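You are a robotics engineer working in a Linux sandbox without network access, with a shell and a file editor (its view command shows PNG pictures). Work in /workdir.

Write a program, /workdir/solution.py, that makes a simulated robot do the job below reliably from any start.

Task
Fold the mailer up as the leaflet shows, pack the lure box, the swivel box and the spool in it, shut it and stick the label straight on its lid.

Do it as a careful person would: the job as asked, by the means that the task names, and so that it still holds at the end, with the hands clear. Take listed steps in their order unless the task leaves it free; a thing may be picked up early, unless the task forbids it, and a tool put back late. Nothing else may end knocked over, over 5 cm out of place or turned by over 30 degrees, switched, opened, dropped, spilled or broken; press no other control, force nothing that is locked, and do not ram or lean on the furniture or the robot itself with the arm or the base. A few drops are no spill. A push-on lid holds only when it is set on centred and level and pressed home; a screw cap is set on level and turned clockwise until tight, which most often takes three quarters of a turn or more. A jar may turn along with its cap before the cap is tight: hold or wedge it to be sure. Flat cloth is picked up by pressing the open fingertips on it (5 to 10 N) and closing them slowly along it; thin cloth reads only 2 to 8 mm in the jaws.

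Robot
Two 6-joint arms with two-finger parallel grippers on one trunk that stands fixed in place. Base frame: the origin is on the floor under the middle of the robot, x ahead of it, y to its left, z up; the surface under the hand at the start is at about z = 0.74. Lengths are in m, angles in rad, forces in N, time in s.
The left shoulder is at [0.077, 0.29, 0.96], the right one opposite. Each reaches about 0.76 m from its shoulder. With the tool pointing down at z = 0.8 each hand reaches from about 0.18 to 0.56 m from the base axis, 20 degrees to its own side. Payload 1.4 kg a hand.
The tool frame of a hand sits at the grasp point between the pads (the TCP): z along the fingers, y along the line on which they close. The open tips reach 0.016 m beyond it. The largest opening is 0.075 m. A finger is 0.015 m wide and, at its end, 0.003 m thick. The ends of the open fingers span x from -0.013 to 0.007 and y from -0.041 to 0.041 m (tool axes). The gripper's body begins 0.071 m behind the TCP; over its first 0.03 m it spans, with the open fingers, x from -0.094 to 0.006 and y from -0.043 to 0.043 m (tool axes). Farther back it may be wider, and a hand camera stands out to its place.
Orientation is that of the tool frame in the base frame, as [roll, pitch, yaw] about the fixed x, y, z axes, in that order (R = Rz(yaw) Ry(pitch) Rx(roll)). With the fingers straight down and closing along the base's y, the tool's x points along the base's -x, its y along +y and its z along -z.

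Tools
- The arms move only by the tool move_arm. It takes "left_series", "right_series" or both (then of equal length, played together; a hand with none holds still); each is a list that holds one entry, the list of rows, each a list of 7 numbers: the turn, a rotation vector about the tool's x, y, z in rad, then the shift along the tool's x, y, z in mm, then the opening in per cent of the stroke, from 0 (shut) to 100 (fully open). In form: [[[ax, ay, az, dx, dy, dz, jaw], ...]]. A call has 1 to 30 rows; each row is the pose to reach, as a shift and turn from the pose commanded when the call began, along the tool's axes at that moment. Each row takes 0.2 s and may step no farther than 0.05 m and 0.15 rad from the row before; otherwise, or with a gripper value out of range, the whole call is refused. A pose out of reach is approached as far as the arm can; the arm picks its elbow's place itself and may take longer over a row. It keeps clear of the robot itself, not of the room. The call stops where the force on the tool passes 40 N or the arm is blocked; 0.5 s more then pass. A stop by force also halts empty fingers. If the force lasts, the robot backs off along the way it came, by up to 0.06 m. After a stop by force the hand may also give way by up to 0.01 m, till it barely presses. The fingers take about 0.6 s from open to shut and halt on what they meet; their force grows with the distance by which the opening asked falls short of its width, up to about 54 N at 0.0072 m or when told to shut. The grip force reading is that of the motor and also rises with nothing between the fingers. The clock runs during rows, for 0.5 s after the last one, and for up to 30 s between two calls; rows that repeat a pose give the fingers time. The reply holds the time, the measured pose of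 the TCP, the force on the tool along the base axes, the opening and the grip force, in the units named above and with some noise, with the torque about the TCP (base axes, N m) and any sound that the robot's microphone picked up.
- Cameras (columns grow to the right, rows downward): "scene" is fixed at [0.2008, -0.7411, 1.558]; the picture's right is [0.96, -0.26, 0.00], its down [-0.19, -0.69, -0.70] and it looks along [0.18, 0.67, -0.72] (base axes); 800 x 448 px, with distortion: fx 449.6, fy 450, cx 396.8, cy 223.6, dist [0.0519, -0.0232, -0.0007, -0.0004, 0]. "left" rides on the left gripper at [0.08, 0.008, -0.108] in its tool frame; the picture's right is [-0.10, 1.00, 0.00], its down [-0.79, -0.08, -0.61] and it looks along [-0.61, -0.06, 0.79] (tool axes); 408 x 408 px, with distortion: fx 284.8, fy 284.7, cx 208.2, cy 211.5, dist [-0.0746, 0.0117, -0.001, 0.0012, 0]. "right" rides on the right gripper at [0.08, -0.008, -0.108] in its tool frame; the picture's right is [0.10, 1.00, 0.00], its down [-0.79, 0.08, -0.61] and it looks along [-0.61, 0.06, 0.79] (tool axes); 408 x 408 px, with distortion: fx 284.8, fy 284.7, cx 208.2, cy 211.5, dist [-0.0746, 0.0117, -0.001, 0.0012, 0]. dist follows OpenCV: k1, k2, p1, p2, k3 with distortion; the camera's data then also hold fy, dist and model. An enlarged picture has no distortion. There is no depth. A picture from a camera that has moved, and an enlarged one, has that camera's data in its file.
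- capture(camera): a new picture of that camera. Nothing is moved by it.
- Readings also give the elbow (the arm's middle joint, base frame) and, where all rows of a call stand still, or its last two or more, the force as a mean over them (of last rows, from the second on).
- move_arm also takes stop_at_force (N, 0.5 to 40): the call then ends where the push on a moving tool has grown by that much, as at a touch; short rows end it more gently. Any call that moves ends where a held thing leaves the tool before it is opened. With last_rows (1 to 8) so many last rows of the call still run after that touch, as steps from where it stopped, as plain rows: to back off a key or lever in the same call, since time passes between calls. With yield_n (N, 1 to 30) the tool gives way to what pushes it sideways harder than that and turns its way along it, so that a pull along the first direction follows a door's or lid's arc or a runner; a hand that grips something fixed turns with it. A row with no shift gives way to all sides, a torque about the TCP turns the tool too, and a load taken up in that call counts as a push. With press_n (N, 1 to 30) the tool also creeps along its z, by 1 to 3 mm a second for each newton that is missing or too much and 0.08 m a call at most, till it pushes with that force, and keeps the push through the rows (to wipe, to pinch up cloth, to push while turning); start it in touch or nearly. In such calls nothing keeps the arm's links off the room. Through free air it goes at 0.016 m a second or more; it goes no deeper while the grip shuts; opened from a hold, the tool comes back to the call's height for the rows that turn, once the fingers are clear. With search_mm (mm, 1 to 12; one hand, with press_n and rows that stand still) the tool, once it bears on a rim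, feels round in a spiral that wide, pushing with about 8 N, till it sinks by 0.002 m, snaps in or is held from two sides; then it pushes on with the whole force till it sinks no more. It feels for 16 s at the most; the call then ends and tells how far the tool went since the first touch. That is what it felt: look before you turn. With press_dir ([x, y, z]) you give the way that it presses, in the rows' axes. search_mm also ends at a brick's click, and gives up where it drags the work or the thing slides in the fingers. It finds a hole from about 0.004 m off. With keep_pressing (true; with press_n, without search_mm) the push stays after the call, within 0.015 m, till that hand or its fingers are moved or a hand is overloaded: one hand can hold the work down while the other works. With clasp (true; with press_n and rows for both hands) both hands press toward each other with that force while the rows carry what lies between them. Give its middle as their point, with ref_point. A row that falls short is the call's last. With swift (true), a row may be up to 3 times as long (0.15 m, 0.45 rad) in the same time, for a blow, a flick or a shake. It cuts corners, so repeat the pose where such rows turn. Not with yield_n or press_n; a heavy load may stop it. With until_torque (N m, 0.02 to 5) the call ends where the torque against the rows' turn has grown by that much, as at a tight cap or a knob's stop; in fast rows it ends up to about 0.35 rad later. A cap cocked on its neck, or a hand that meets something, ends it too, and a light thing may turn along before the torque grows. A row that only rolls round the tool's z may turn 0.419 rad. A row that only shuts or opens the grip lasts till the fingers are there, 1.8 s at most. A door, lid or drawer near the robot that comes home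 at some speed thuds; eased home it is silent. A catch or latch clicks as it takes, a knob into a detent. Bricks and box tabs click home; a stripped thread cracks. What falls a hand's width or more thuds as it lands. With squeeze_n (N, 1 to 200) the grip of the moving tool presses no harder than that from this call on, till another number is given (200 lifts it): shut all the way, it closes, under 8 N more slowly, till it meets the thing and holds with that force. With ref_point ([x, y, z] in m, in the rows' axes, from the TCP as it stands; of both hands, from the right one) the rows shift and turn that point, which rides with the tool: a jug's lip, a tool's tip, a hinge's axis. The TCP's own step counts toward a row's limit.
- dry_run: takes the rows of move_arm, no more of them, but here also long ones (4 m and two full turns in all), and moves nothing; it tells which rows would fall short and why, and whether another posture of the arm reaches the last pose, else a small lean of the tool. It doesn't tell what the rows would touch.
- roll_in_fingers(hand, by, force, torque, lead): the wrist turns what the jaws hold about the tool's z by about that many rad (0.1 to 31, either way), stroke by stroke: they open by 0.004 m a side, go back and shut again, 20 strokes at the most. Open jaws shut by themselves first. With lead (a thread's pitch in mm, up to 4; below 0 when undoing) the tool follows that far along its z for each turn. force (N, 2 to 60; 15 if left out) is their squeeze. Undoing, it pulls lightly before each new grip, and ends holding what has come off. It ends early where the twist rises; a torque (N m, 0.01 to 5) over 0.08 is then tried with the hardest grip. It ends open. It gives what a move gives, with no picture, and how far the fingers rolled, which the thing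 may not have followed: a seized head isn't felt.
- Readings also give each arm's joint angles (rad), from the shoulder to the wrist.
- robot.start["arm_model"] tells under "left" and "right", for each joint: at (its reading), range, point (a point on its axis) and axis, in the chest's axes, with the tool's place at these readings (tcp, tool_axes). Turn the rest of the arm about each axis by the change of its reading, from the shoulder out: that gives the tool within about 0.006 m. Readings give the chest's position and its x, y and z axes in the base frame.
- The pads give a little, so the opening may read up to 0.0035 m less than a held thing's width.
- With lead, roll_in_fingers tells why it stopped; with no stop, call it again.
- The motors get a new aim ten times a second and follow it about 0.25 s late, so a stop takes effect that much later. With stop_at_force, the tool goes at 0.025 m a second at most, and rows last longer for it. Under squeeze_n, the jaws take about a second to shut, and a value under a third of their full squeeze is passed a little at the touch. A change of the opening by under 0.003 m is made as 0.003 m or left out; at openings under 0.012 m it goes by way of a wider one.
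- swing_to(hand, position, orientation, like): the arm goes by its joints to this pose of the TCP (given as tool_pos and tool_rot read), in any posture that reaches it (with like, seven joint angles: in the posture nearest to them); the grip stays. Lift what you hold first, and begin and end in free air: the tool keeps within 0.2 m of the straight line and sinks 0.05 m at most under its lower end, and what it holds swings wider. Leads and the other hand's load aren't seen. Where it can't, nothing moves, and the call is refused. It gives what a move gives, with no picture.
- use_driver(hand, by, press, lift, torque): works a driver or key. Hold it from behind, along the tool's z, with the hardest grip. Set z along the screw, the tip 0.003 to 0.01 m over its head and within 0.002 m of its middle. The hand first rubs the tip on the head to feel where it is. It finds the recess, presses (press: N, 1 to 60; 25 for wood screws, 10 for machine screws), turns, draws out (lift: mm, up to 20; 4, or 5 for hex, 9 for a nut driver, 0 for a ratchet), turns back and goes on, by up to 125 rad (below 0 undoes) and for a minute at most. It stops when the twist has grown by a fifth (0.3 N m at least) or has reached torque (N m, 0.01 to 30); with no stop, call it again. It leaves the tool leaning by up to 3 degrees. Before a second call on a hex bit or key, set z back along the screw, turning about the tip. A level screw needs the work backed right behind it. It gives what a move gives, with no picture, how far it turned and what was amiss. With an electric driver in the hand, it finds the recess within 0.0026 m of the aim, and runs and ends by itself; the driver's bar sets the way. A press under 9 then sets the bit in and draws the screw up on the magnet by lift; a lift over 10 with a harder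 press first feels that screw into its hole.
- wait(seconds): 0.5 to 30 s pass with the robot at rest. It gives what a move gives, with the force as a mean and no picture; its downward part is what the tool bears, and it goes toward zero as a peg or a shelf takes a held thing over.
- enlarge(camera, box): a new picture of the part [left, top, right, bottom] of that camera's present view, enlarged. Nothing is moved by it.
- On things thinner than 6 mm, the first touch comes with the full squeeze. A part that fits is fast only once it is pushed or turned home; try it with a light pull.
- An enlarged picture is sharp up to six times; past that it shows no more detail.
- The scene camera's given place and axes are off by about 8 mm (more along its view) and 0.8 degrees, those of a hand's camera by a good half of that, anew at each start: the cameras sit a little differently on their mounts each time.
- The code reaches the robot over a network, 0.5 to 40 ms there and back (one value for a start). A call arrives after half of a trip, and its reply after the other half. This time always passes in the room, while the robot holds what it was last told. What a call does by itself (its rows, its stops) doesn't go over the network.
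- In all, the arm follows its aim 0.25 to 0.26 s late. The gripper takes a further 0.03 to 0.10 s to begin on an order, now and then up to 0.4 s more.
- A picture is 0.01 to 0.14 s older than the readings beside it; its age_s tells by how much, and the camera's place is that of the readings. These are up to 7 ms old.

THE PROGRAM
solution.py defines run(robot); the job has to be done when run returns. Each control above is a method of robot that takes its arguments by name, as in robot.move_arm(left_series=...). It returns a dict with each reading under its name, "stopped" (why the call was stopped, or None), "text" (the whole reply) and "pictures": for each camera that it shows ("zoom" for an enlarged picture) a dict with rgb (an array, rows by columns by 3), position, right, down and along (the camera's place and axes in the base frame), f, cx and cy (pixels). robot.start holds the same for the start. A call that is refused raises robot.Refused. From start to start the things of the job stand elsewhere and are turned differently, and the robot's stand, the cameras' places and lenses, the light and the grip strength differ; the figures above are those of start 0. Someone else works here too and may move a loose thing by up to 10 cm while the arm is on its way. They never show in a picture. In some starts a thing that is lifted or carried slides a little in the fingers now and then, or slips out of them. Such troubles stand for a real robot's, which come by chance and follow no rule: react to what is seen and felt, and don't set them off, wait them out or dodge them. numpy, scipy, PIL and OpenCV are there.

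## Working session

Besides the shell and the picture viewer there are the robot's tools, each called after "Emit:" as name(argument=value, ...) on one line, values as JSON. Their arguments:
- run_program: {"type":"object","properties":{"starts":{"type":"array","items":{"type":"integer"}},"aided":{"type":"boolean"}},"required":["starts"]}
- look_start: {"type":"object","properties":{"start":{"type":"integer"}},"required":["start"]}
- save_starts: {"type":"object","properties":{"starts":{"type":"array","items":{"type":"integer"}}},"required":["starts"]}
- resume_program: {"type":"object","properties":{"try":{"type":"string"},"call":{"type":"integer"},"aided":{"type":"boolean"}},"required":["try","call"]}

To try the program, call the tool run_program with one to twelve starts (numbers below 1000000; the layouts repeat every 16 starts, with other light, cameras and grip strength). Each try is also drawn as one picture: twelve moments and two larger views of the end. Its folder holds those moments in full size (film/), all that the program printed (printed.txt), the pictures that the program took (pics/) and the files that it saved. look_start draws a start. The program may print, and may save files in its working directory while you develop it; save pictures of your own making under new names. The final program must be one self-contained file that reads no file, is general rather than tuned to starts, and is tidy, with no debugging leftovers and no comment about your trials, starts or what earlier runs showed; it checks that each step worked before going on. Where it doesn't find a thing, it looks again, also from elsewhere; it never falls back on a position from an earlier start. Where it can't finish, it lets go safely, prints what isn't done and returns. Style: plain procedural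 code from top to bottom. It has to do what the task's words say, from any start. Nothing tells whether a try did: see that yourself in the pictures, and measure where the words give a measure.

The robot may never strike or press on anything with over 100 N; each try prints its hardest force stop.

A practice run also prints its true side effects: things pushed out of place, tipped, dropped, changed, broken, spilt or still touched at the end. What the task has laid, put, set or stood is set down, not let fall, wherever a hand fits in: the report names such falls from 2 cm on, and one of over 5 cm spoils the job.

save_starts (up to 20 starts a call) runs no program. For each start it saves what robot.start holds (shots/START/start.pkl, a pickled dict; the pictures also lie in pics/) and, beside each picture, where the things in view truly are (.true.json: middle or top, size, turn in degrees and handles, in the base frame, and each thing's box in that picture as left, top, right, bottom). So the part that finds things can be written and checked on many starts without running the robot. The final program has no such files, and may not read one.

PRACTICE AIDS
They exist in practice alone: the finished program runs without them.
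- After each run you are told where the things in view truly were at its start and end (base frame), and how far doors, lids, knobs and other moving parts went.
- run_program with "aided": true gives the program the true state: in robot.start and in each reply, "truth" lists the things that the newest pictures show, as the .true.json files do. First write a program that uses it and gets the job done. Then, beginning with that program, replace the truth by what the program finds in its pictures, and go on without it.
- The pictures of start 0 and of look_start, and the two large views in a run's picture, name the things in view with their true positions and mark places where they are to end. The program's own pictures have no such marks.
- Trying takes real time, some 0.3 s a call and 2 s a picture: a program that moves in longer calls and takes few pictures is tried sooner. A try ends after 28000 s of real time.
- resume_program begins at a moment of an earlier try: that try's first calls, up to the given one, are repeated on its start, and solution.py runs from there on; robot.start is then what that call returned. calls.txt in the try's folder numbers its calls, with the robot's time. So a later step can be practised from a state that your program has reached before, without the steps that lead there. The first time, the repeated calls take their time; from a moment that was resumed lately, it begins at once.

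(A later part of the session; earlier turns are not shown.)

```bash
cd /workdir; cat src/54_items.py src/45_plan.py src/40_model.py src/20_cam.py
```

```text
# ---------------------------------------------------------------- picking up and setting down

PACK_LEAN = {'swivel box': 34, 'spool': 34, 'lure box': 22}


def opening_for(name):
    return min(SIZES[name][1] + 28, 75) / 0.75


def item_grasp(P, lean, tilt=0, skew=0):
    """The left hand's pose across an item that lies at P, leaning along the item's x."""
    return P @ pointing([0, 0, 0.007], skew, lean) @ frame(R=turn(0, np.radians(tilt)))


def grasp_margin(name, T):
    """How much room the left hand has to look at an item and to take it at this pose."""
    gap = clearance(hand_points(T, opening_for(name)), (name,)).min()
    return min(gap + 0.01, *(reach('left', X) for X in (T, raised(T, 45), backed(T, 70))))


def choose_grasp(name):
    """The easiest way to take an item: its margin, the item's turn about its middle, and item_grasp's figures."""
    turns = np.radians(np.arange(0, 360, 20) if name == 'spool' else [0, 180])
    slants = [(0, 0)] if name == 'spool' else product((0, -10, 10), (0, -12, 12, -22, 22, -32, 32))
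    return max((min(grasp_margin(name, item_grasp(S['place'][name] @ flat(0, 0, yaw, 0), lean, tilt, skew)), 0.03)
                - 0.0006 * (abs(tilt) + abs(skew)) - 0.0004 * abs(lean - PACK_LEAN[name]), yaw, (lean, tilt, skew))
               for tilt, skew in slants for yaw in turns for lean in (0, 11, 22, 34, 42))


def release(name):
    """Open the fingers a little, and no farther than there is room for."""
    opening = SIZES[name][1] + 9
    width = 1000 * grip('left', opening / 0.75, squeeze_n=200)
    if width < opening - 2.5:
        grip('left', max(width - 2, SIZES[name][1] + 2) / 0.75)


def pick(name, figures):
    """Take an item that lies at its noted place. Returns the hand's pose in the item's frame, or None if it was missed."""
    h, P = 'left', S['place'][name]
    ready = raised(backed(item_grasp(P, *figures), 70), 20)
    travel(h, ready, ready, jaw=100)
    seen = find_best([picture(h)], name)
    if seen is None:
        seen = seek(h, name, near=P)
        travel(h, ready)
    turned = 0 if name == 'spool' else wrap(yaw_of(seen) - yaw_of(P), np.pi)
    S['place'][name] = flat(*seen[:2, 3], yaw_of(P) + turned)
    if np.linalg.norm(seen[:2, 3] - P[:2, 3]) > 0.025 or abs(turned) > 0.2:
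        return None
    T = item_grasp(S['place'][name], *figures)
    go(h, raised(T, 32), jaw=opening_for(name), rest=1)
    go(h, *[raised(T, mm) for mm in (22, 13, 6, 1, -3, -6, -9)], rest=1)
    felt = miss(h)[2] - 5
    _, tilt, skew = np.abs(np.radians(figures))
    if felt < 6 + 35 * np.sin(tilt):
        T = raised(T, felt - 5)
        go(h, T, rest=1)
        width = grip(h, 0, squeeze_n=28)
        print('  pick', name, figures, 'felt', felt, 'width', width, miss(h))
        if SIZES[name][1] - 5 < 1000 * width < SIZES[name][1] / np.cos(skew) + 12 * np.tan(skew) + 5:
            return inv(S['place'][name]) @ T
    grip(h, opening_for(name), squeeze_n=200)
    go(h, raised(T, 50))
    return None


def set_aside(name, busy):
    """Move an item to where it is out of the way and easy to take for packing."""
    h = 'left'
    _, yaw, figures = choose_grasp(name)
    P = S['place'][name] = S['place'][name] @ flat(0, 0, yaw, 0)
    points, held = studded(solid(name)), inv(P) @ item_grasp(P, *figures[:2])
    spots = []
    for x, y in product(np.arange(S['front edge'] + 0.04, 0.72, 0.02), np.arange(0.06, S['left edge'] - 0.03, 0.02)):
        for turned in (0, -25, 25, -50, 50) if sample(busy, cells([[x, y, 0]]))[0] > 0.025 else ():
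            Q = flat(x, y, np.radians(bearing(h, [x, y])[0] + turned))
            X = put(Q, points)
            margins = [sample(busy, cells(X)).min() - 0.012, clearance(X, (name,)).min() - 0.015, X[:, 0].min() - S['front edge']]
            if min(margins) > -0.01:
                margins += [grasp_margin(name, Q @ held), grasp_margin(name, item_grasp(Q, PACK_LEAN[name]))]
                spots.append((tightness(margins) + np.linalg.norm(Q[:2, 3] - P[:2, 3]) + 0.001 * abs(turned), Q))
    need(spots, f'there is no room for the {name}')
    Q = min(spots, key=lambda spot: spot[0])[1]
    if pick(name, figures) is None:
        return
    if move(h, raised(S['aim'][h], 45)) and play({h: arc(h, S['aim'][h], raised(Q @ held, 40))}):
        move(h, raised(Q @ held, -5), step=0.008, rest=1)
    S['place'][name] = flat(*(S['aim'][h] @ inv(held))[:2, 3], yaw_of(Q))
    grip(h, opening_for(name), squeeze_n=200)
    go(h, raised(S['aim'][h], 50))


def distances_from(point_sets):
    return CELL * distances(filled(GRID.shape, [cells(X) for X in point_sets if len(X)]))


def clear_table(busy):
    """Set aside the items that lie in the way; busy holds the distances from the space that must stay free."""
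    for _ in range(8):
        in_way = [name for name in ITEMS if sample(busy, cells(put(S['place'][name], studded(solid(name))))).min() < 0.014]
        if not in_way:
            break
        name = max(in_way, key=lambda name: choose_grasp(name)[0])
        set_aside(name, busy)
        S['place'][name] = seek('left', name, near=S['place'][name])


# ---------------------------------------------------------------- room to move

def studded(corners):
    """The corners of a solid and points between them."""
    return np.unique(((corners[:, None] + corners) / 2).reshape(-1, 3).round(3), axis=0)


OPEN_FINGERS = np.array([[x, s * y, z] for s in (-1, 1) for x, y, z in [
    (0, 41, 0), (6, 45, -29), (-22, 43, -15), (-39, 45, -29), (-66, 52, -53), (6, 52, -53)]]) / 1000
BODY = np.vstack([studded(corners) for corners in GRIPPER])


def hand_points(T, jaw=100):
    fingers = OPEN_FINGERS - np.sign(OPEN_FINGERS) * [0, 0.000375 * (100 - jaw), 0]
    return put(T, np.vstack([fingers, BODY]))


def clearance(X, but=()):
    """How far each point is from the wall, the leaflet, the robot's stand and the things on the table."""
    gap = np.minimum(sample(S['open'], cells(X)), X[:, 0] - 0.13)
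    for name, T in S['place'].items():
        if name not in but:
            corners, inside = solid(name), put(inv(T), X)
            gap = np.minimum(gap, np.maximum(corners.min(0) - inside, inside - corners.max(0)).max(1))
    return gap


def tightness(margins):
    """A cost that grows fast as the smallest of these margins (m) shrinks."""
    return np.sum(np.exp(-np.clip(margins, -0.2, 1) / 0.008))


def reach(h, T):
    """The room in the joints as a margin."""
    return 0.15 * room(h, T)


def ease(poses):
    """The least margin at these poses, a list of (hand, pose, opening)."""
    return min(min(reach(h, T), clearance(hand_points(T, jaw)).min()) for h, T, jaw in poses)


def way_room(h, *stops):
    """The least margin on the way through these stops, other than that from the items on the table."""
    way = [T for A, B in zip((S['aim'][h],) + stops, stops) for T in arc(h, A, B)]
    return min(min(reach(h, T) + 0.01, clearance(hand_points(T, 60), ITEMS).min()) for T in way[len(way) // 8:])


def card_points(angles):
    """Points on the mailer, in its frame."""
    return np.vstack([put(panel(name, angles), studded(slab)) for name, slab in SLABS.items()])


def best_place(poses, angles, yaws, but=(), cost=lambda M: 0):
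    """The mailer's place at which the hands have most room for these poses, a list of (hand, pose, opening)."""
    poses = [(h, inv(S['box']) @ T, jaw) for h, T, jaw in poses]
    hands, card = np.array([hand_points(T, jaw) for _, T, jaw in poses]), card_points(angles)

    def price(x, y, yaw):
        M = flat(x, y, np.radians(yaw))
        over = S['front edge'] + 0.012 - put(M, SLABS['floor'])[:, 0].min()
        gaps = clearance(put(M, hands.reshape(-1, 3)), but).reshape(len(poses), -1).min(1)
        return (tightness([reach(h, M @ T) for h, T, _ in poses]) + tightness(gaps) + cost(M) + 1e5 * max(over, 0)
                + 3 * tightness(clearance(put(M, card), but).min() + 0.005))

    here = (*S['box'][:2, 3], np.degrees(yaw_of(S['box'])))
    tried = {v: price(*v) for v in [here, *product(np.arange(0.37, 0.53, 0.025), np.arange(-0.15, 0.16, 0.035), yaws)]}
    for step in (1, 0.5, 0.5):
        for v in sorted(tried, key=tried.get)[:int(4 * step)]:
            tried.update({w: price(*w) for w in product(*[(c - step * d, c, c + step * d) for c, d in zip(v, (0.012, 0.016, 4))])})
    x, y, yaw = min(tried, key=tried.get)
    return flat(x, y, np.radians(yaw))


# ---------------------------------------------------------------- the mailer as hinged panels
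# Sides are -1 (the mailer's left) and 1. A crease is (parent panel, distance from the origin, outward direction).

CREASES = {'front': ('floor', 0.0475, (0, -1, 0)), 'back': ('floor', 0.0475, (0, 1, 0)),
           'lid': ('back', 0.1205, (0, 1, 0)), 'tuck': ('lid', 0.2124, (0, 1, 0))}
for s in (-1, 1):
    CREASES.update({('front ear', s): ('front', 0.0898, (s, 0, 0)), ('back ear', s): ('back', 0.0898, (s, 0, 0)),
                    ('outer', s): ('floor', 0.0932, (s, 0, 0)), ('top', s): (('outer', s), 0.1664, (s, 0, 0)),
                    ('inner', s): (('top', s), 0.1731, (s, 0, 0)), ('wing', s): ('lid', 0.082, (s, 0, 0))})


def slab(*corners):
    return np.array([(x, y, z) for x, y in corners for z in (0, 1000 * CARD)]) / 1000


SLABS = {'floor': block((-93.2, 93.2), (-47.5, 47.5), (0, 3)), 'front': block((-90, 90), (-120.5, -47.5), (0, 3)),
         'back': block((-90, 90), (47.5, 120.5), (0, 3)), 'lid': block((-82.5, 82.5), (120.5, 212.4), (0, 3)),
         'tuck': slab(*[(s * x, y) for s in (-1, 1) for x, y in ((77.4, 212.4), (77.4, 262), (71, 274), (58, 280))])}
for s in (-1, 1):
    EAR = slab((89.8, 51), (133.2, 52), (133.2, 102.5), (108.6, 117.3), (89.8, 118.7)) * [s, 1, 1]
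    SLABS.update({('back ear', s): EAR, ('front ear', s): EAR * [1, -1, 1],
                  ('outer', s): block((93.2 * s, 166.4 * s), (-49, 49), (0, 3)),
                  ('top', s): block((166.4 * s, 173.1 * s), (-44.7, 44.7), (0, 3)),
                  ('inner', s): slab((173.1, -44.7), (244.2, -41.7), (244.2, 41.7), (173.1, 44.7)) * [s, 1, 1],
                  ('wing', s): slab((82, 122), (103, 127.8), (123.4, 139.9), (146, 163), (146, 183.5), (82, 206.3)) * [s, 1, 1]})


def panel(name, angles):
    """The move that takes a panel from the flat blank to its place at these crease angles (degrees)."""
    if name == 'floor':
        return np.eye(4)
    parent, distance, outward = CREASES[name]
    pivot = distance * np.array(outward) + [0, 0, CARD / 2]
    R = cv2.Rodrigues(np.cross(outward, UP) * np.radians(angles.get(name, 0)))[0]
    return panel(parent, angles) @ frame(pivot - R @ pivot, R)


# ---------------------------------------------------------------- the hands' cameras

def nominal_mount(s):
    along = unit([-0.6086, -0.0602 * s, 0.7912])
    right = unit(np.cross([-0.7875, -0.0775 * s, -0.6114], along))
    return frame([0.08, 0.0078 * s, -0.1238], np.c_[right, np.cross(along, right), along])


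def block(xs, ys, zs):
    return np.array([[x, y, z] for x in xs for y in ys for z in zs]) / 1000


MOUNT = {h: nominal_mount(SIDE[h]) for h in HANDS}
TIP_MARKS = np.array([[0.0064, -0.039, -0.0032], [0.0064, 0.039, -0.0032]])     # open fingertips, as pictured
FINGER = np.vstack([block((-6, 7), (0, 3), (0,)), block((-100, 7), (0, 25), (-76, -90))])
GRIPPER = [block((-100, 8), (-48, 48), (-126, -78)), block((-82, -6), (-38, 38), (-260, -126)),
           block((0, 103), (-25, 25), (-150, -112))]
# The table top, seen from above, in cells.
CELL = 0.004
GRID = np.stack(np.meshgrid(np.arange(0.1, 1, CELL), np.arange(-0.8, 0.8, CELL), TABLE, indexing='ij'), -1)[:, :, 0]


def place_camera(pic):
    """Give the picture its camera's calibrated pose."""
    h = pic['camera']
    pic['hand'] = forward(h, pic['q'] + S['offset'][h])
    pic['T'] = pic['hand'] @ S['mount'][h]
    return pic


def picture(h):
    """A picture from this hand, with its brightness, its tints against the grey table, and what the hands hide."""
    pic = dict(S['robot'].capture(camera=h)['pictures'][h], camera=h)
    axes = Rot.from_matrix(np.c_[pic['right'], pic['down'], pic['along']]).as_matrix()
    pic['q'] = joints_for(h, frame(pic['position'], axes) @ inv(MOUNT[h])) - PLAY * S['way'][h]
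    place_camera(pic)
    parts = []
    for k, T in ((h, pic['hand']), (OTHER[h], hand(OTHER[h]))):
        finger = FINGER + [0, S['reply'][k + '_grip_width'] / 2, 0]
        parts += [put(T, X) for X in [finger, finger * [1, -1, 1]] + GRIPPER[:1 if k == h else 3]]
    pic['hidden'] = grown(shade(pic, [X for X in parts if put(inv(pic['T']), X)[:, 2].min() > 0.01]), 6)
    return tint(pic)


def tint(pic):
    rgb = cv2.GaussianBlur(pic['rgb'].astype(np.float32), (0, 0), 0.8) + 1
    if pic['camera'] not in S['grey']:
        plain = rgb[(pic['hidden'] == 0) & (np.abs(np.log(rgb[..., 0] / rgb[..., 2])) < 0.2)]
        S['grey'][pic['camera']] = np.median(plain[plain[:, 1] > np.median(plain[:, 1])], 0)
    r, g, b = np.log(rgb / S['grey'][pic['camera']]).transpose(2, 0, 1)
    pic.update(light=(r + g + b) / 3, red=r - b, green=g - (r + b) / 2)
    return pic


def project(pic, X, T=None):
    T = pic['T'] if T is None else T
    d = (np.asarray(X) - T[:3, 3]) @ T[:3, :3]
    depth = np.maximum(d[..., 2], 1e-3)
    x, y = d[..., 0] / depth, d[..., 1] / depth
    k1, k2, p1, p2 = pic['dist'][:4]
    r2 = np.minimum(x * x + y * y, 1.5)
    f = 1 + k1 * r2 + k2 * r2 * r2
    x, y = x * f + 2 * p1 * x * y + p2 * (r2 + 2 * x * x), y * f + p1 * (r2 + 2 * y * y) + 2 * p2 * x * y
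    return np.stack([pic['cx'] + pic['f'] * x, pic['cy'] + pic['fy'] * y], -1)


def unproject(pic, uv, z):
    """The points at height z that show at these pixels."""
    K = np.array([[pic['f'], 0, pic['cx']], [0, pic['fy'], pic['cy']], [0, 0, 1]])
    rays = cv2.undistortPoints(np.reshape(uv, (-1, 1, 2)).astype(float), K, np.array(pic['dist'], float))[:, 0]
    rays = np.c_[rays, np.ones(len(rays))] @ pic['T'][:3, :3].T
    return pic['T'][:3, 3] + rays * (z - pic['T'][2, 3]) / np.minimum(rays[:, 2:], -0.05)


def sample(image, uv):
    uv = np.clip(uv, -9, 9999).astype(np.float32)
    if uv.ndim == 2:
        return sample(image, uv[None])[0]
    return cv2.remap(image, uv[..., 0], uv[..., 1], cv2.INTER_LINEAR, borderMode=cv2.BORDER_REPLICATE)


def in_sight(pic, uv, border=3):
    return (uv.min(-1) > border) & (uv.max(-1) < len(pic['rgb']) - 1 - border) & (sample(pic['hidden'], uv) == 0)


def overhead(pic, image):
    """An image laid out on the table's cells; 0 where those are not in sight."""
    uv = project(pic, GRID)
    return sample(image.astype(np.float32), uv) * in_sight(pic, uv)


def cells(X):
    """Where points of the room lie in an overhead image."""
    return ((np.asarray(X) - GRID[0, 0]) / CELL)[..., 1::-1]


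def filled(shape, point_sets):
    """A mask of the convex hulls of these sets of pixels."""
    mask = np.zeros(shape[:2], np.uint8)
    for uv in point_sets:
        cv2.fillConvexPoly(mask, cv2.convexHull(np.int32(8 * np.clip(uv, -9999, 9999))), 1, shift=3)
    return mask


def shade(pic, solids):
    return filled(pic['rgb'].shape, [project(pic, X) for X in solids])


def distances(mask):
    """How far (pixels) each pixel is from the mask."""
    return cv2.distanceTransform(np.uint8(mask == 0), cv2.DIST_L2, 5)


def grown(mask, by):
    return np.uint8(distances(mask) <= by)


def find_steps(image, uv, normal, reach):
    """Along each normal, where the image drops most: the places and the drops."""
    s = np.arange(-reach - 1, reach + 1.1, 0.5)
    profile = sample(image, uv[:, None] + s[None, :, None] * normal[:, None])
    drop = profile[:, :-2] - profile[:, 2:]
    i, k = np.arange(len(uv)), drop[:, 1:-1].argmax(1) + 1
    a, b, c = drop[i, k - 1], drop[i, k], drop[i, k + 1]
    d = s[k + 1] + np.clip(0.25 * (a - c) / np.minimum(a - 2 * b + c, -1e-3), -0.5, 0.5)
    return uv + d[:, None] * normal, np.where((b >= a) & (b >= c), b, 0)


def outline(pic, solids):
    """Points on the outline of convex solids, as weights on their corners, and the outward normals in the picture."""
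    uv, first, spots = project(pic, np.vstack(solids)), 0, []
    for solid in solids:
        ring = first + cv2.convexHull(np.float32(uv[first:first + len(solid)]), returnPoints=False).ravel()
        first += len(solid)
        for i, j in zip(ring, np.roll(ring, -1)):
            n = int(min(np.linalg.norm(uv[j] - uv[i]), 400) / 4 + 0.5)
            spots += [(i, j, (k + 0.5) / n) for k in range(n)]
    i, j, t = map(np.array, zip(*spots))
    weights = np.eye(len(uv))[i] * (1 - t[:, None]) + np.eye(len(uv))[j] * t[:, None]
    normal = (uv[j] - uv[i])[:, ::-1] * [1, -1] / np.linalg.norm(uv[j] - uv[i], axis=1)[:, None]
    outside = sample(shade(pic, solids), weights @ uv + 2.5 * normal) == 0
    return weights[outside], normal[outside]


def fit_shape(pic, image, model, guess, spread, reaches=(9, 5, 3)):
    """Fit the outline of model(figures), a list of convex solids, to where the image drops from 1 to 0.
    Returns the figures and the share of the outline in sight that is matched."""
    guess, figures, share = np.array(guess, float), np.array(guess, float), 0
    for reach in reaches:
        weights, normal = outline(pic, model(figures))
        edge, drop = find_steps(image, project(pic, weights @ np.vstack(model(figures))), normal, reach)
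        seen = in_sight(pic, edge) & in_sight(pic, edge + 3 * normal)
        ok = seen & (drop > 0.1)
        if ok.sum() < 12:
            return figures, 0
        weights, normal, edge = weights[ok], normal[ok], edge[ok]
        fit = least_squares(lambda v: np.r_[np.sum((project(pic, weights @ np.vstack(model(v))) - edge) * normal, 1),
                                            (v - guess) / spread],
                            figures, loss='cauchy', f_scale=reach / 3, x_scale=spread, max_nfev=6)
        figures, share = fit.x, np.sum(np.abs(fit.fun[:ok.sum()]) < 2) / seen.sum()
    return figures, share


def view_pose(h, target, heading, lean, roll, distance, up=0.1):
    """The hand's pose at which the target shows above the fingertips: `up` from the picture's middle, as a slope."""
    T = pointing([0, 0, 0], heading, lean, roll)
    return shifted(T, target - put(T @ MOUNT[h], distance * unit([0, -up, 1])))
```

```bash
cd /workdir; cat dev/mont.py; python3 dev/mont.py /tmp/m.png 3 500 runs/088_start112/pics/{224_right,240_right,248_right,258_left,260_left,262_left}.png; python3 dev/mont.py /tmp/m2.png 4 408 $(ls runs/088_start113/pics/*.png | tail -12); ls runs/088_start113/pics/*.png | tail -16;  tail -75 runs/088_start113/calls.txt | tr '\n' ';'
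```

```text
import sys, cv2, numpy as np, glob, os
def mont(files, out, cols=4, w=None):
    ims=[cv2.imread(f) if isinstance(f,str) else f for f in files]
    if w: ims=[cv2.resize(i,(w,int(i.shape[0]*w/i.shape[1])),interpolation=cv2.INTER_AREA if i.shape[1]>w else cv2.INTER_CUBIC) for i in ims]
    H=max(i.shape[0] for i in ims); W=max(i.shape[1] for i in ims)
    rows=(len(ims)+cols-1)//cols
    o=np.zeros((rows*H,cols*W,3),np.uint8)
    for k,i in enumerate(ims):
        y,x=k//cols*H,k%cols*W
        o[y:y+i.shape[0],x:x+i.shape[1]]=i
        if isinstance(files[k],str): cv2.putText(o,os.path.basename(files[k])[:-4],(x+3,y+14),0,0.5,(0,255,255),1)
    cv2.imwrite(out,o)
if __name__=='__main__':
    mont(sys.argv[4:],sys.argv[1],int(sys.argv[2]),int(sys.argv[3]) or None)
runs/088_start113/pics/235_left.png
runs/088_start113/pics/246_right.png
runs/088_start113/pics/263_right.png
runs/088_start113/pics/271_right.png
runs/088_start113/pics/281_left.png
runs/088_start113/pics/283_left.png
runs/088_start113/pics/291_left.png
runs/088_start113/pics/293_left.png
runs/088_start113/pics/295_left.png
runs/088_start113/pics/297_left.png
runs/088_start113/pics/300_left.png
runs/088_start113/pics/302_left.png
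runs/088_start113/pics/304_left.png
runs/088_start113/pics/306_left.png
runs/088_start113/pics/317_left.png
runs/088_start113/pics/319_left.png
243 488.3 s move_arm;244 492.2 s move_arm;245 494.1 s move_arm;246 495.2 s move_arm;247 498.2 s move_arm;248 498.2 s capture;249 500.0 s move_arm;250 500.0 s capture;251 502.4 s move_arm;252 502.4 s capture;253 504.7 s move_arm;254 504.7 s capture;255 507.4 s move_arm;256 507.4 s capture;257 509.1 s move_arm;258 509.2 s capture;259 510.9 s move_arm;260 510.9 s capture;261 514.6 s move_arm;262 514.6 s capture;263 515.9 s move_arm;264 518.0 s move_arm;265 519.0 s move_arm;266 521.7 s move_arm;267 522.8 s move_arm;268 523.9 s move_arm;269 526.0 s move_arm;270 527.7 s move_arm;271 528.9 s move_arm;272 530.4 s move_arm;273 530.4 s capture;274 532.9 s move_arm;275 532.9 s capture;276 534.1 s move_arm;277 534.8 s swing_to;278 535.7 s move_arm;279 536.4 s move_arm;280 537.1 s swing_to;281 538.1 s move_arm;282 538.8 s move_arm;283 539.5 s swing_to;284 540.4 s move_arm;285 541.3 s move_arm;286 542.2 s move_arm;287 543.8 s move_arm;288 545.3 s move_arm;289 546.0 s swing_to;290 546.7 s swing_to;291 547.6 s move_arm;292 548.5 s move_arm;293 549.2 s swing_to;294 550.1 s move_arm;295 550.8 s move_arm;296 551.5 s swing_to;297 552.5 s move_arm;298 553.2 s move_arm;299 553.9 s swing_to;300 554.8 s move_arm;301 555.5 s move_arm;302 556.2 s swing_to;303 557.2 s move_arm;304 557.9 s move_arm;305 558.6 s swing_to;306 559.5 s move_arm;307 560.2 s move_arm;308 561.0 s swing_to;309 561.9 s move_arm;310 562.6 s move_arm;311 563.3 s swing_to;312 564.2 s move_arm;313 564.9 s move_arm;314 565.7 s swing_to;315 566.6 s move_arm;316 568.1 s move_arm;317 568.8 s move_arm;
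```

View /tmp/m.png

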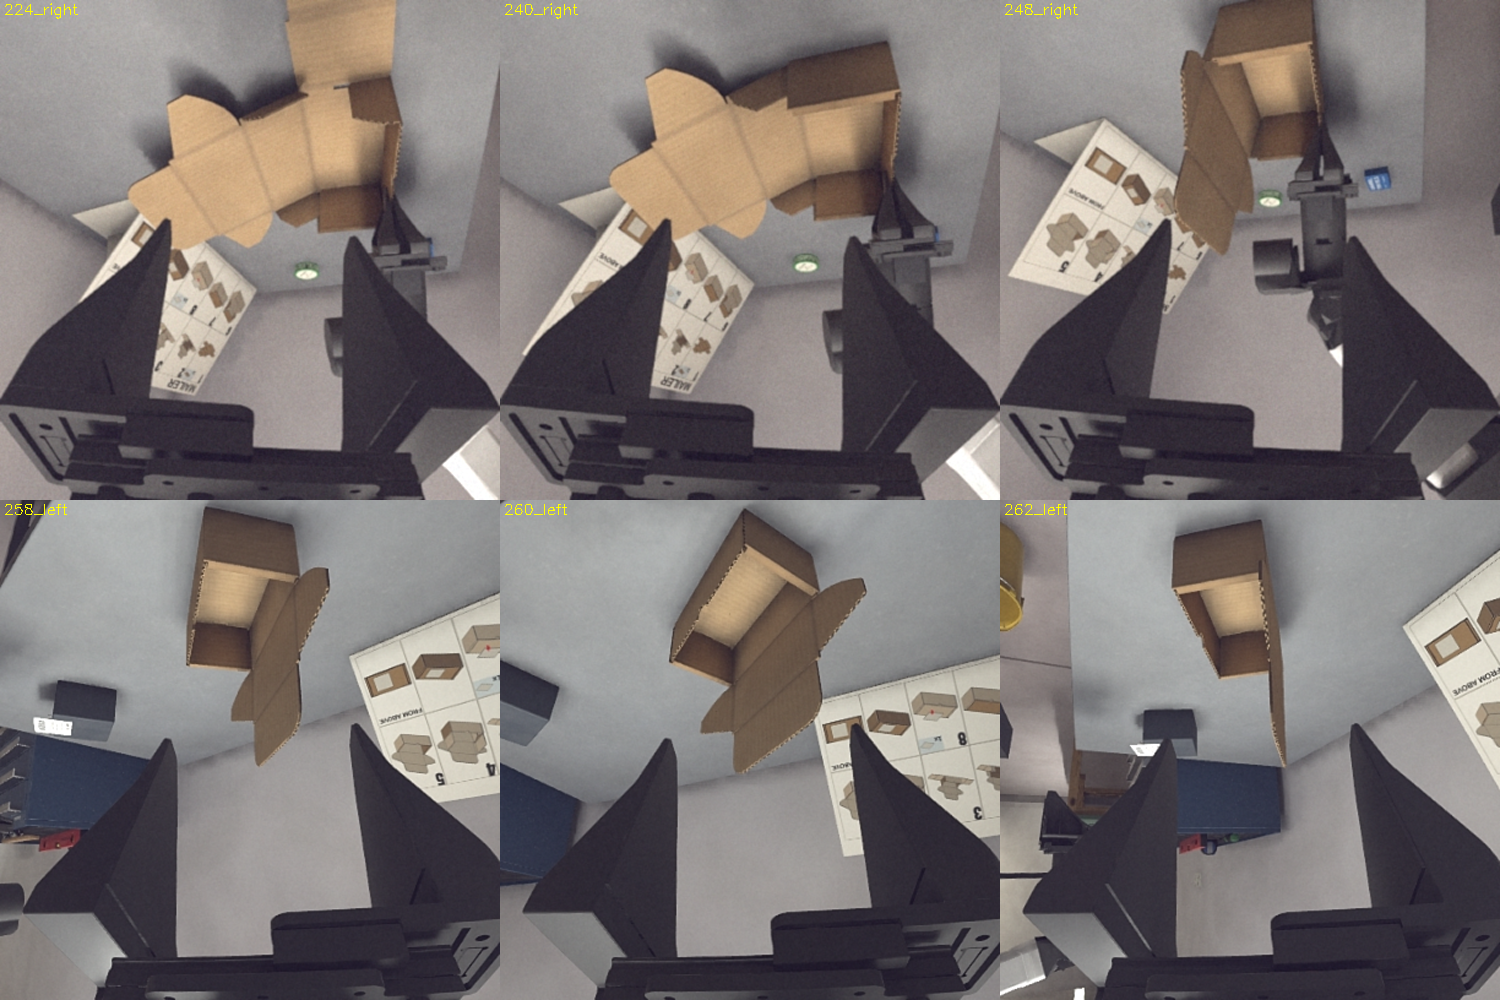

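View /tmp/m2.png

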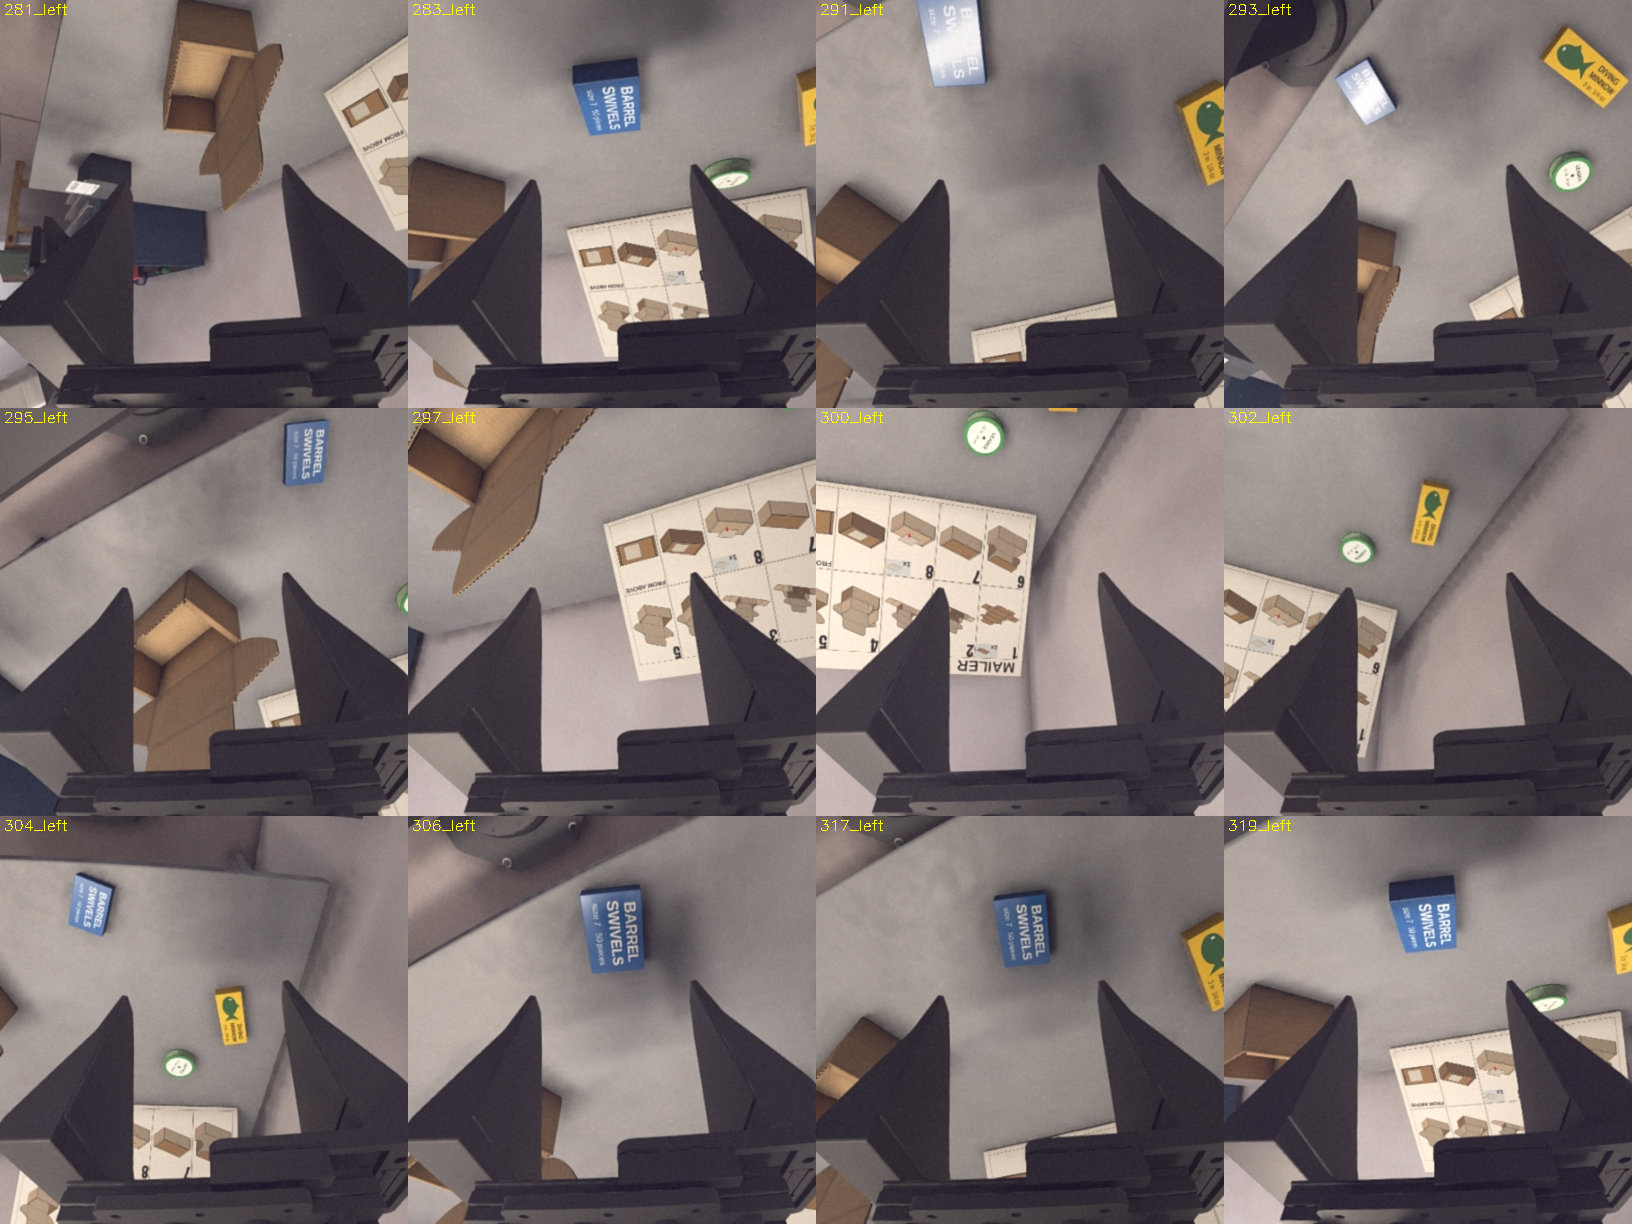

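```bash
cd /workdir; cat src/30_blank.py src/35_things.py; cat runs/088_start112/pics/258_left.json; cat dev/lg.py | head -40
```

```text
# ---------------------------------------------------------------- the flat blank, and calibration on it
# The mailer's frame: origin on the table under the middle of its floor, x to its right, y toward its lid.

CARD = 0.003
HALF_OUTLINE = [
    (0, -109.6), (5.5, -111), (9.6, -115), (11.1, -120.5), (90.3, -120.5), (90.3, -118.7), (108.6, -117.3),
    (133.2, -102.5), (133.2, -55), (129.3, -51), (100, -49), (166.9, -49), (166.9, -44.7), (244.2, -41.7),
    (244.2, -10.5), (247, -8), (247, 8), (244.2, 10.5), (244.2, 41.7), (166.9, 44.7), (166.9, 49), (100, 49),
    (129.3, 51), (133.2, 55), (133.2, 102.5), (108.6, 117.3), (90.3, 118.7), (92.1, 124.6), (102.9, 127.8),
    (113.9, 133.3), (123.4, 139.9), (138.2, 153.7), (146, 163), (146, 183.5), (82.6, 206.3), (82.6, 213.3),
    (77.4, 213.3), (77.4, 258.5), (76.2, 265.3), (72, 272.7), (64, 278.4), (55.7, 280)]
OUTLINE = np.array([(x, y, 0) for x, y in HALF_OUTLINE] + [(-x, y, 0) for x, y in HALF_OUTLINE[:0:-1]]) / 1000


def blank_edges():
    """Points along the top of the blank's edge, its slits left out, and the edge's direction at each."""
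    P, D = [], []
    for a, b in zip(OUTLINE, np.roll(OUTLINE, -1, 0)):
        length = np.linalg.norm(b - a) - 0.004
        n = max(1, int(length / 0.006)) if length > 0.001 else 0
        P += [a + unit(b - a) * (0.002 + (k + 0.5) / n * length) + CARD * UP for k in range(n)]
        D += [unit(b - a)] * n
    x, y = np.abs(P)[:, 0], np.array(P)[:, 1]
    slit = (x < 0.137) & (np.abs(np.abs(y) - 0.05) < 0.004) | (x < 0.1) & (np.abs(y - 0.122) < 0.006)
    return np.array(P)[~slit], np.array(D)[~slit]


EDGE, EDGE_WAY = blank_edges()


def card_in(pic):
    """An image that is 1 on card and 0 on grey things."""
    return np.clip(pic['red'] / 0.3 - 0.1, 0, 1) * np.clip(3 - pic['green'] / 0.1, 0, 1)


def find_blank(pics, yaws):
    """The blank's rough place, or None."""
    evidence = np.clip(sum(overhead(pic, 2 * card_in(pic) - 1) for pic in pics), -1, 1)
    found = []
    for yaw in yaws:
        shape = np.zeros((151, 151), np.float32)
        cv2.fillPoly(shape, [np.int32((OUTLINE @ turn(2, yaw).T)[:, 1::-1] / CELL + 75.5)], 1)
        match = cv2.filter2D(evidence, -1, shape / shape.sum(), borderType=cv2.BORDER_CONSTANT)
        found.append((match.max(), *GRID.reshape(-1, 3)[match.argmax(), :2], yaw))
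    return flat(*max(found)[1:]) if max(found)[0] > 0.2 else None


def fit_blank(pic, M):
    """Match the outline of the blank, which lies roughly at M, in one picture whose camera's pose is in doubt."""
    M = find_blank([pic], yaw_of(M) + np.radians(np.arange(-12, 13, 4)))
    if M is None:
        return None
    tan = cv2.GaussianBlur(pic['rgb'][..., 0].astype(np.float32) - pic['rgb'][..., 2], (0, 0), 0.7)
    C = inv(M) @ pic['T']
    for reach in (16, 10, 5, 3):
        uv = project(pic, EDGE, C)
        n = (project(pic, EDGE + 0.001 * EDGE_WAY, C) - uv)[:, ::-1] * [-1, 1]
        n /= np.linalg.norm(n, axis=1)[:, None] + 1e-9
        e, drop = find_steps(tan, uv, n, reach)
        ok = in_sight(pic, e) & (drop > 5)
        if ok.sum() < 50:
            return None
        fit = least_squares(lambda v: np.r_[np.sum((project(pic, EDGE[ok], C @ small(v)) - e[ok]) * n[ok], 1), 20 * v],
                            np.zeros(6), loss='cauchy', f_scale=max(0.4, reach / 8), x_scale=[0.01] * 3 + [0.003] * 3,
                            max_nfev=12)
        C = C @ small(fit.x)
    good = np.flatnonzero(ok)[np.abs(fit.fun[:-6]) < 0.8]
    if len(good) < max(60, 0.7 * ok.sum()):
        return None
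    return dict(pic=pic, P=EDGE[good[::3]], e=e[good[::3]], n=n[good[::3]])


def clear_way(h, path, floor):
    hull = np.vstack([put(T, HULL) for T in path])
    return hull[:, 2].min() > floor and hull[:, 0].max() < 0.62 and min(room(h, T) for T in path) > 0.1


def calibration_views(h, M, count):
    """Views of the blank in arm postures that differ as much as they can."""
    target = put(M, [0, 0.04, 0])
    views = [view_pose(h, target, -SIDE[h] * heading, lean, roll, distance)
             for heading in (-20, 20, 60, 100, 140) for lean in (0, 20, 40) for roll in (-120, -80, -40, 0, 40, 80, 120)
             for distance in (0.29, 0.36)]
    views = [T for T in views if clear_way(h, [T], 0.835) and (T @ MOUNT[h])[2, 2] < -0.6
             and put(T, HULL)[:, 0].min() > 0.2 and (SIDE[h] * put(T, HULL)[:, 1]).min() > -0.17
             and put(T, HULL)[:, 1].max() < 0.42]
    Q = np.array([joints_for(h, T) for T in views]) * [2, 1.5, 1.5, 1.5, 1.5, 0.6]
    chosen = [int(np.argmin(np.linalg.norm(Q - Q.mean(0), axis=1)))]
    while len(chosen) < min(count, len(views)):
        chosen.append(int(np.argmax(np.linalg.norm(Q[:, None] - Q[chosen], axis=2).min(1))))
    return [views[i] for i in chosen[:1] + sorted(chosen[1:], key=lambda i: Q[i, 5])]


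def find_fingertips(pics):
    """The two open fingertips: what stays dark in all of a hand camera's pictures."""
    still = np.percentile([p['rgb'][..., 0] for p in pics], 80, axis=0).astype(np.float32)
    tips = []
    for left in (90, 248):
        patch = cv2.resize(still[140:220, left:left + 80], None, fx=5, fy=5, interpolation=cv2.INTER_CUBIC)
        dark = (patch < np.percentile(patch, [3, 60]).mean()).astype(np.uint8)
        _, labels, stats, _ = cv2.connectedComponentsWithStats(dark)
        v, u = np.nonzero(labels == 1 + stats[1:, 4].argmax())
        end = v < v.min() + 20
        tips.append([(u[end].mean() - 2) / 5 + left, (v[end].mean() - 2) / 5 + 140])
    return np.array(tips)


def solve_calibration(pics, M):
    """Set the joint offsets, camera mounts and blank's place that best explain the pictures. False if they don't."""
    fits = [fit for fit in (fit_blank(pic, M) for pic in pics) if fit]
    own = {h: [pic for pic in pics if pic['camera'] == h] for h in HANDS}
    tips = {h: find_fingertips(own[h]) for h in HANDS}
    aims = {h: joints_for(h, S['aim'][h]) - S['offset'][h] for h in HANDS}
    spread = np.tile([0.04] * 6 + [0.008] * 3 + [0.005] * 3, 2)

    def errors(v):
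        for k, h in enumerate(HANDS):
            S['offset'][h], S['mount'][h] = v[12 * k:12 * k + 6], MOUNT[h] @ small(v[12 * k + 6:12 * k + 12])
        S['box'] = flat(*v[24:])
        seen = [project(f['pic'], f['P'], inv(S['box']) @ place_camera(f['pic'])['T']) - f['e'] for f in fits]
        return [0.35 * np.sum(d * f['n'], 1) for d, f in zip(seen, fits)] + [v[:24] / spread] + [
            2 * (project(own[h][0], TIP_MARKS, S['mount'][h]) - tips[h]).ravel() for h in HANDS]

    start = np.r_[np.zeros(24), M[:2, 3], yaw_of(M)]
    solved = least_squares(lambda v: np.concatenate(errors(v)), start, loss='soft_l1', x_scale=0.01, max_nfev=20).x
    misfit = np.array([np.median(np.abs(e)) / 0.35 for e in errors(solved)[:len(fits)]])
    print('cal', misfit, solved[24:] * [1000, 1000, 57.3])
    good = min(sum(f['pic']['camera'] == h for f in fits) for h in HANDS) >= 4 and np.percentile(misfit, 85) < 2
    errors(solved if good else start)
    for h in HANDS:
        S['aim'][h] = forward(h, aims[h] + S['offset'][h])
    for pic in pics:
        place_camera(pic)
    return good


def survey(h):
    """Pictures of this hand's half of the table, from high up."""
    pics = []
    for x, y, z, heading, lean in ((0.26, 0.09, 0.97, -20, 0), (0.42, 0.1, 1.05, -15, 26), (0.42, 0.31, 1.06, 22, 26),
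                                   (0.31, 0.32, 1.02, 32, 14), (0.25, 0.33, 0.97, 9, 0)):
        T = pointing([x, y * SIDE[h], z], heading * SIDE[h], lean)
        play({h: arc(h, S['aim'][h], T) + [T]}, {h: 100})
        pics.append(picture(h))
    return pics


def calibrate():
    """Find the blank and calibrate both arms on it. Returns the pictures of the table."""
    play({h: arc(h, S['aim'][h], parked(h)) for h in HANDS})
    for _ in range(3):
        overview = survey('left') + survey('right')
        M, pics = find_blank(overview, np.radians(np.arange(0, 360, 5))), []
        for h in HANDS if M is not None else ():
            for T in calibration_views(h, M, 7):
                path = arc(h, S['aim'][h], T)
                if clear_way(h, path, 0.825) and play({h: path + [T]}):
                    pics.append(picture(h))
            play({h: arc(h, S['aim'][h], parked(h))})
        if pics and solve_calibration(overview + pics, M):
            return overview
    raise Failed('the flat mailer was not found')


# ---------------------------------------------------------------- finding the things on the table

SIZES = {'swivel box': (60, 42, 16), 'spool': (54, 54, 17), 'lure box': (95, 36, 17), 'label': (76, 66, 0.1)}
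ITEMS = ('swivel box', 'spool', 'lure box')
FEEDER_TOP = TABLE + 0.075


def solid(name):
    """The corners of a thing; those of the feeder are given from the middle of its label."""
    if name == 'feeder':
        return block((-62, 62), (-34, 111), (-75, 1))
    if name == 'open mailer':
        return block((-148, 148), (-50, 55), (0, 235))
    length, width, height = SIZES[name]
    if name == 'spool':
        return np.array([[np.cos(a) * width / 2, np.sin(a) * width / 2, z] for a in np.arange(16) * np.pi / 8
                         for z in (0, height)]) / 1000
    return block((-length / 2, length / 2), (-width / 2, width / 2), (0, height))


def colour_of(pic, name):
    """An image that is 1 on this thing's colour and 0 on the other colours."""
    light, red, green = pic['light'], pic['red'], pic['green']
    if name == 'label':
        return np.clip(np.minimum((light + 0.1) / 0.6, 3 - np.abs(red) / 0.08), 0, 1)
    return np.clip({'swivel box': (-red - 0.12) / 0.5, 'lure box': np.minimum((red - 0.4) / 0.5, (green - 0.08) / 0.2),
                    'spool': np.minimum((green - 0.03) / 0.16, (0.5 - red) / 0.2)}[name], 0, 1)


def find_in(pic, name, z):
    """Where the thing, resting at height z, is in this picture: how well it matches, and its pose. Or None."""
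    image = colour_of(pic, name)
    mask = np.uint8((image > 0.5) & (pic['hidden'] == 0))
    if name == 'spool':
        for ring in cv2.findContours(np.uint8(colour_of(pic, 'lure box') > 0.5), cv2.RETR_EXTERNAL, 1)[0]:
            mask[filled(mask.shape, [ring[:, 0]]) > 0] = 0
    mask = cv2.morphologyEx(mask, cv2.MORPH_CLOSE, np.ones((5, 5)))
    if name == 'label':
        for ring in cv2.findContours(mask, cv2.RETR_EXTERNAL, 1)[0]:
            cv2.fillPoly(mask, [ring], 1)
        mask = cv2.morphologyEx(mask, cv2.MORPH_OPEN, cv2.getStructuringElement(cv2.MORPH_ELLIPSE, (9, 9)))
    found = []
    for ring in cv2.findContours(mask, cv2.RETR_EXTERNAL, cv2.CHAIN_APPROX_NONE)[0]:
        if len(ring) < 50 or ring.min() < 2 or ring.max() > len(mask) - 3:
            continue
        uv = cv2.convexHull(ring)[:, 0]
        corners = cv2.boxPoints(cv2.minAreaRect(np.float32(unproject(pic, uv, z + SIZES[name][2] / 2000)[:, :2])))
        long = max(corners[1] - corners[0], corners[2] - corners[1], key=np.linalg.norm)
        patch = filled(mask.shape, [uv])
        for yaw in np.arctan2(long[1], long[0]) + np.array([0, np.pi / 2]):
            guess = [*corners.mean(0), yaw]
            shape = shade(pic, [put(flat(*guess, z), solid(name))])
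            if np.sum(patch & shape) > 0.55 * np.sum(patch | shape):
                clean = cv2.GaussianBlur(np.maximum(image, cv2.erode(patch, np.ones((3, 3)))), (0, 0), 0.7)
                place, _ = fit_shape(pic, clean, lambda v: [put(flat(*v, z), solid(name))], guess, [0.01, 0.01, 0.3], (4, 3))
                shape = shade(pic, [put(flat(*place, z), solid(name))])
                found.append((np.sum(patch & shape) / np.sum(patch | shape), flat(*place, z)))
    return max((f for f in found if f[0] > 0.62), key=lambda f: f[0], default=None)


def find_best(pics, name, z=TABLE):
    """The thing's pose from the picture that shows it best, or None. Its y points away from the robot."""
    found = [(f[0] - 0.5 * np.linalg.norm(f[1][:3, 3] - pic['T'][:3, 3]), f[1]) for pic in pics
             for f in [find_in(pic, name, z)] if f and f[1][0, 3] < S['front edge'] + 0.5]
    T = max(found, key=lambda f: f[0], default=(0, None))[1]
    return T if T is None or T[0, 1] > 0 else T @ frame(R=turn(2, np.pi))


def map_table(pics):
    """Find the table's front and left edges, the items, and what stands at the table's back."""
    blank = distances(filled(GRID.shape, [cells(put(S['box'], OUTLINE))]))
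    bare = GRID[(blank > 2) & (blank < 12) & (GRID[..., 0] > S['box'][0, 3])]
    for h in HANDS:
        S['grey'][h] = 1 + np.median(np.vstack([sample(pic['rgb'], uv)[in_sight(pic, uv)] for pic in pics
                                                for uv in [project(pic, bare)] if pic['camera'] == h]), 0)
    seen = np.array([(overhead(pic, np.ones_like(pic['red'])) > 0) & (blank > 2) for pic in pics])
    red, light = [np.ma.median(np.ma.array([overhead(tint(pic), pic[key]) for pic in pics], mask=~seen), 0)
                  for key in ('red', 'light')]
    beyond = np.clip(red, 0, 0.1) * 6 - np.clip(light, -0.9, 0)
    x, y = GRID[:, 0, 0], GRID[0, :, 1]
    step = (beyond[:-6] - beyond[6:])[:, np.abs(y) < 0.4].mean(1).filled(0) * (x[3:-3] > 0.17) * (x[3:-3] < S['box'][0, 3])
    S['front edge'] = np.average(x[3:-3], weights=np.maximum(step - 0.7 * step.max(), 0))
    step = (beyond[:, 6:] - beyond[:, :-6])[(x > S['front edge'] + 0.04) & (x < S['front edge'] + 0.4)].mean(0).filled(0)
    S['left edge'] = y[3:-3][np.argmax(step * (y[3:-3] > 0.4))]
    found = {name: find_best(pics, name) for name in ITEMS}
    found['feeder'] = find_best([pic for pic in pics if pic['camera'] == 'right'], 'label', FEEDER_TOP)
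    S['place'] = {name: T for name, T in found.items() if T is not None}
    things = grown(filled(GRID.shape, [cells(put(T, solid(name))) for name, T in S['place'].items()]), 7)
    tall = (cv2.blur(red.filled(0), (5, 5)) > 0.05) & (things == 0)
    tall &= (GRID[..., 0] > S['front edge'] + 0.3) & (GRID[..., 1] < S['left edge'])
    barred = tall & grown(distances(~tall) > 14, 22) | (GRID[..., 1] > S['left edge'] + 0.012)
    S['open'] = CELL * (distances(barred) - distances(barred == 0))
{"position": [0.2184, 0.2692, 1.0958], "right": [0.6523, 0.7539, 0.0786], "down": [0.1773, -0.2526, 0.9513], "along": [0.737, -0.6065, -0.2984], "f": 284.8, "cx": 208.2, "cy": 211.5, "fy": 284.7, "dist": [-0.0746, 0.0117, -0.001, 0.0012, 0], "model": "radial", "age_s": 0.042}import pickle,sys
exec(open('/workdir/dev/chk.py').read())
def load(run,state):
    global L
    L={e['n']:e for e in pickle.load(open(f'/workdir/runs/{run}/log.pkl','rb'))}
    d=pickle.load(open(f'/workdir/runs/{state}','rb')); S.update(d['S'])
def show(h,ns):
    for n in ns:
        e=L[n]; M=S['box']
        if h+'_tool_pos' in e['r']:
            S['reply']=e['r']; print(n,e['name'],'at',(inv(M)@hand(h))[:3,3]*1000,'aim',(inv(M)@e['aim'][h])[:3,3]*1000,'w',e['r'][h+'_grip_width'],'F',M[:3,:3].T@e['r'][h+'_contact_force'],end=' ')
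        else: print(n,e['name'],end=' ')
        T={t['name']:t for t in e['r'].get('truth',[])}
        print((put(inv(M),T['mailer']['centre'])*1000,T['mailer']['yaw']) if 'mailer' in T else '',' '.join(f"{v}={T['mailer '+k]['now']:.0f}" for k,v in SHORT.items() if 'mailer '+k in T and abs(T['mailer '+k]['now'])>1.5))
```

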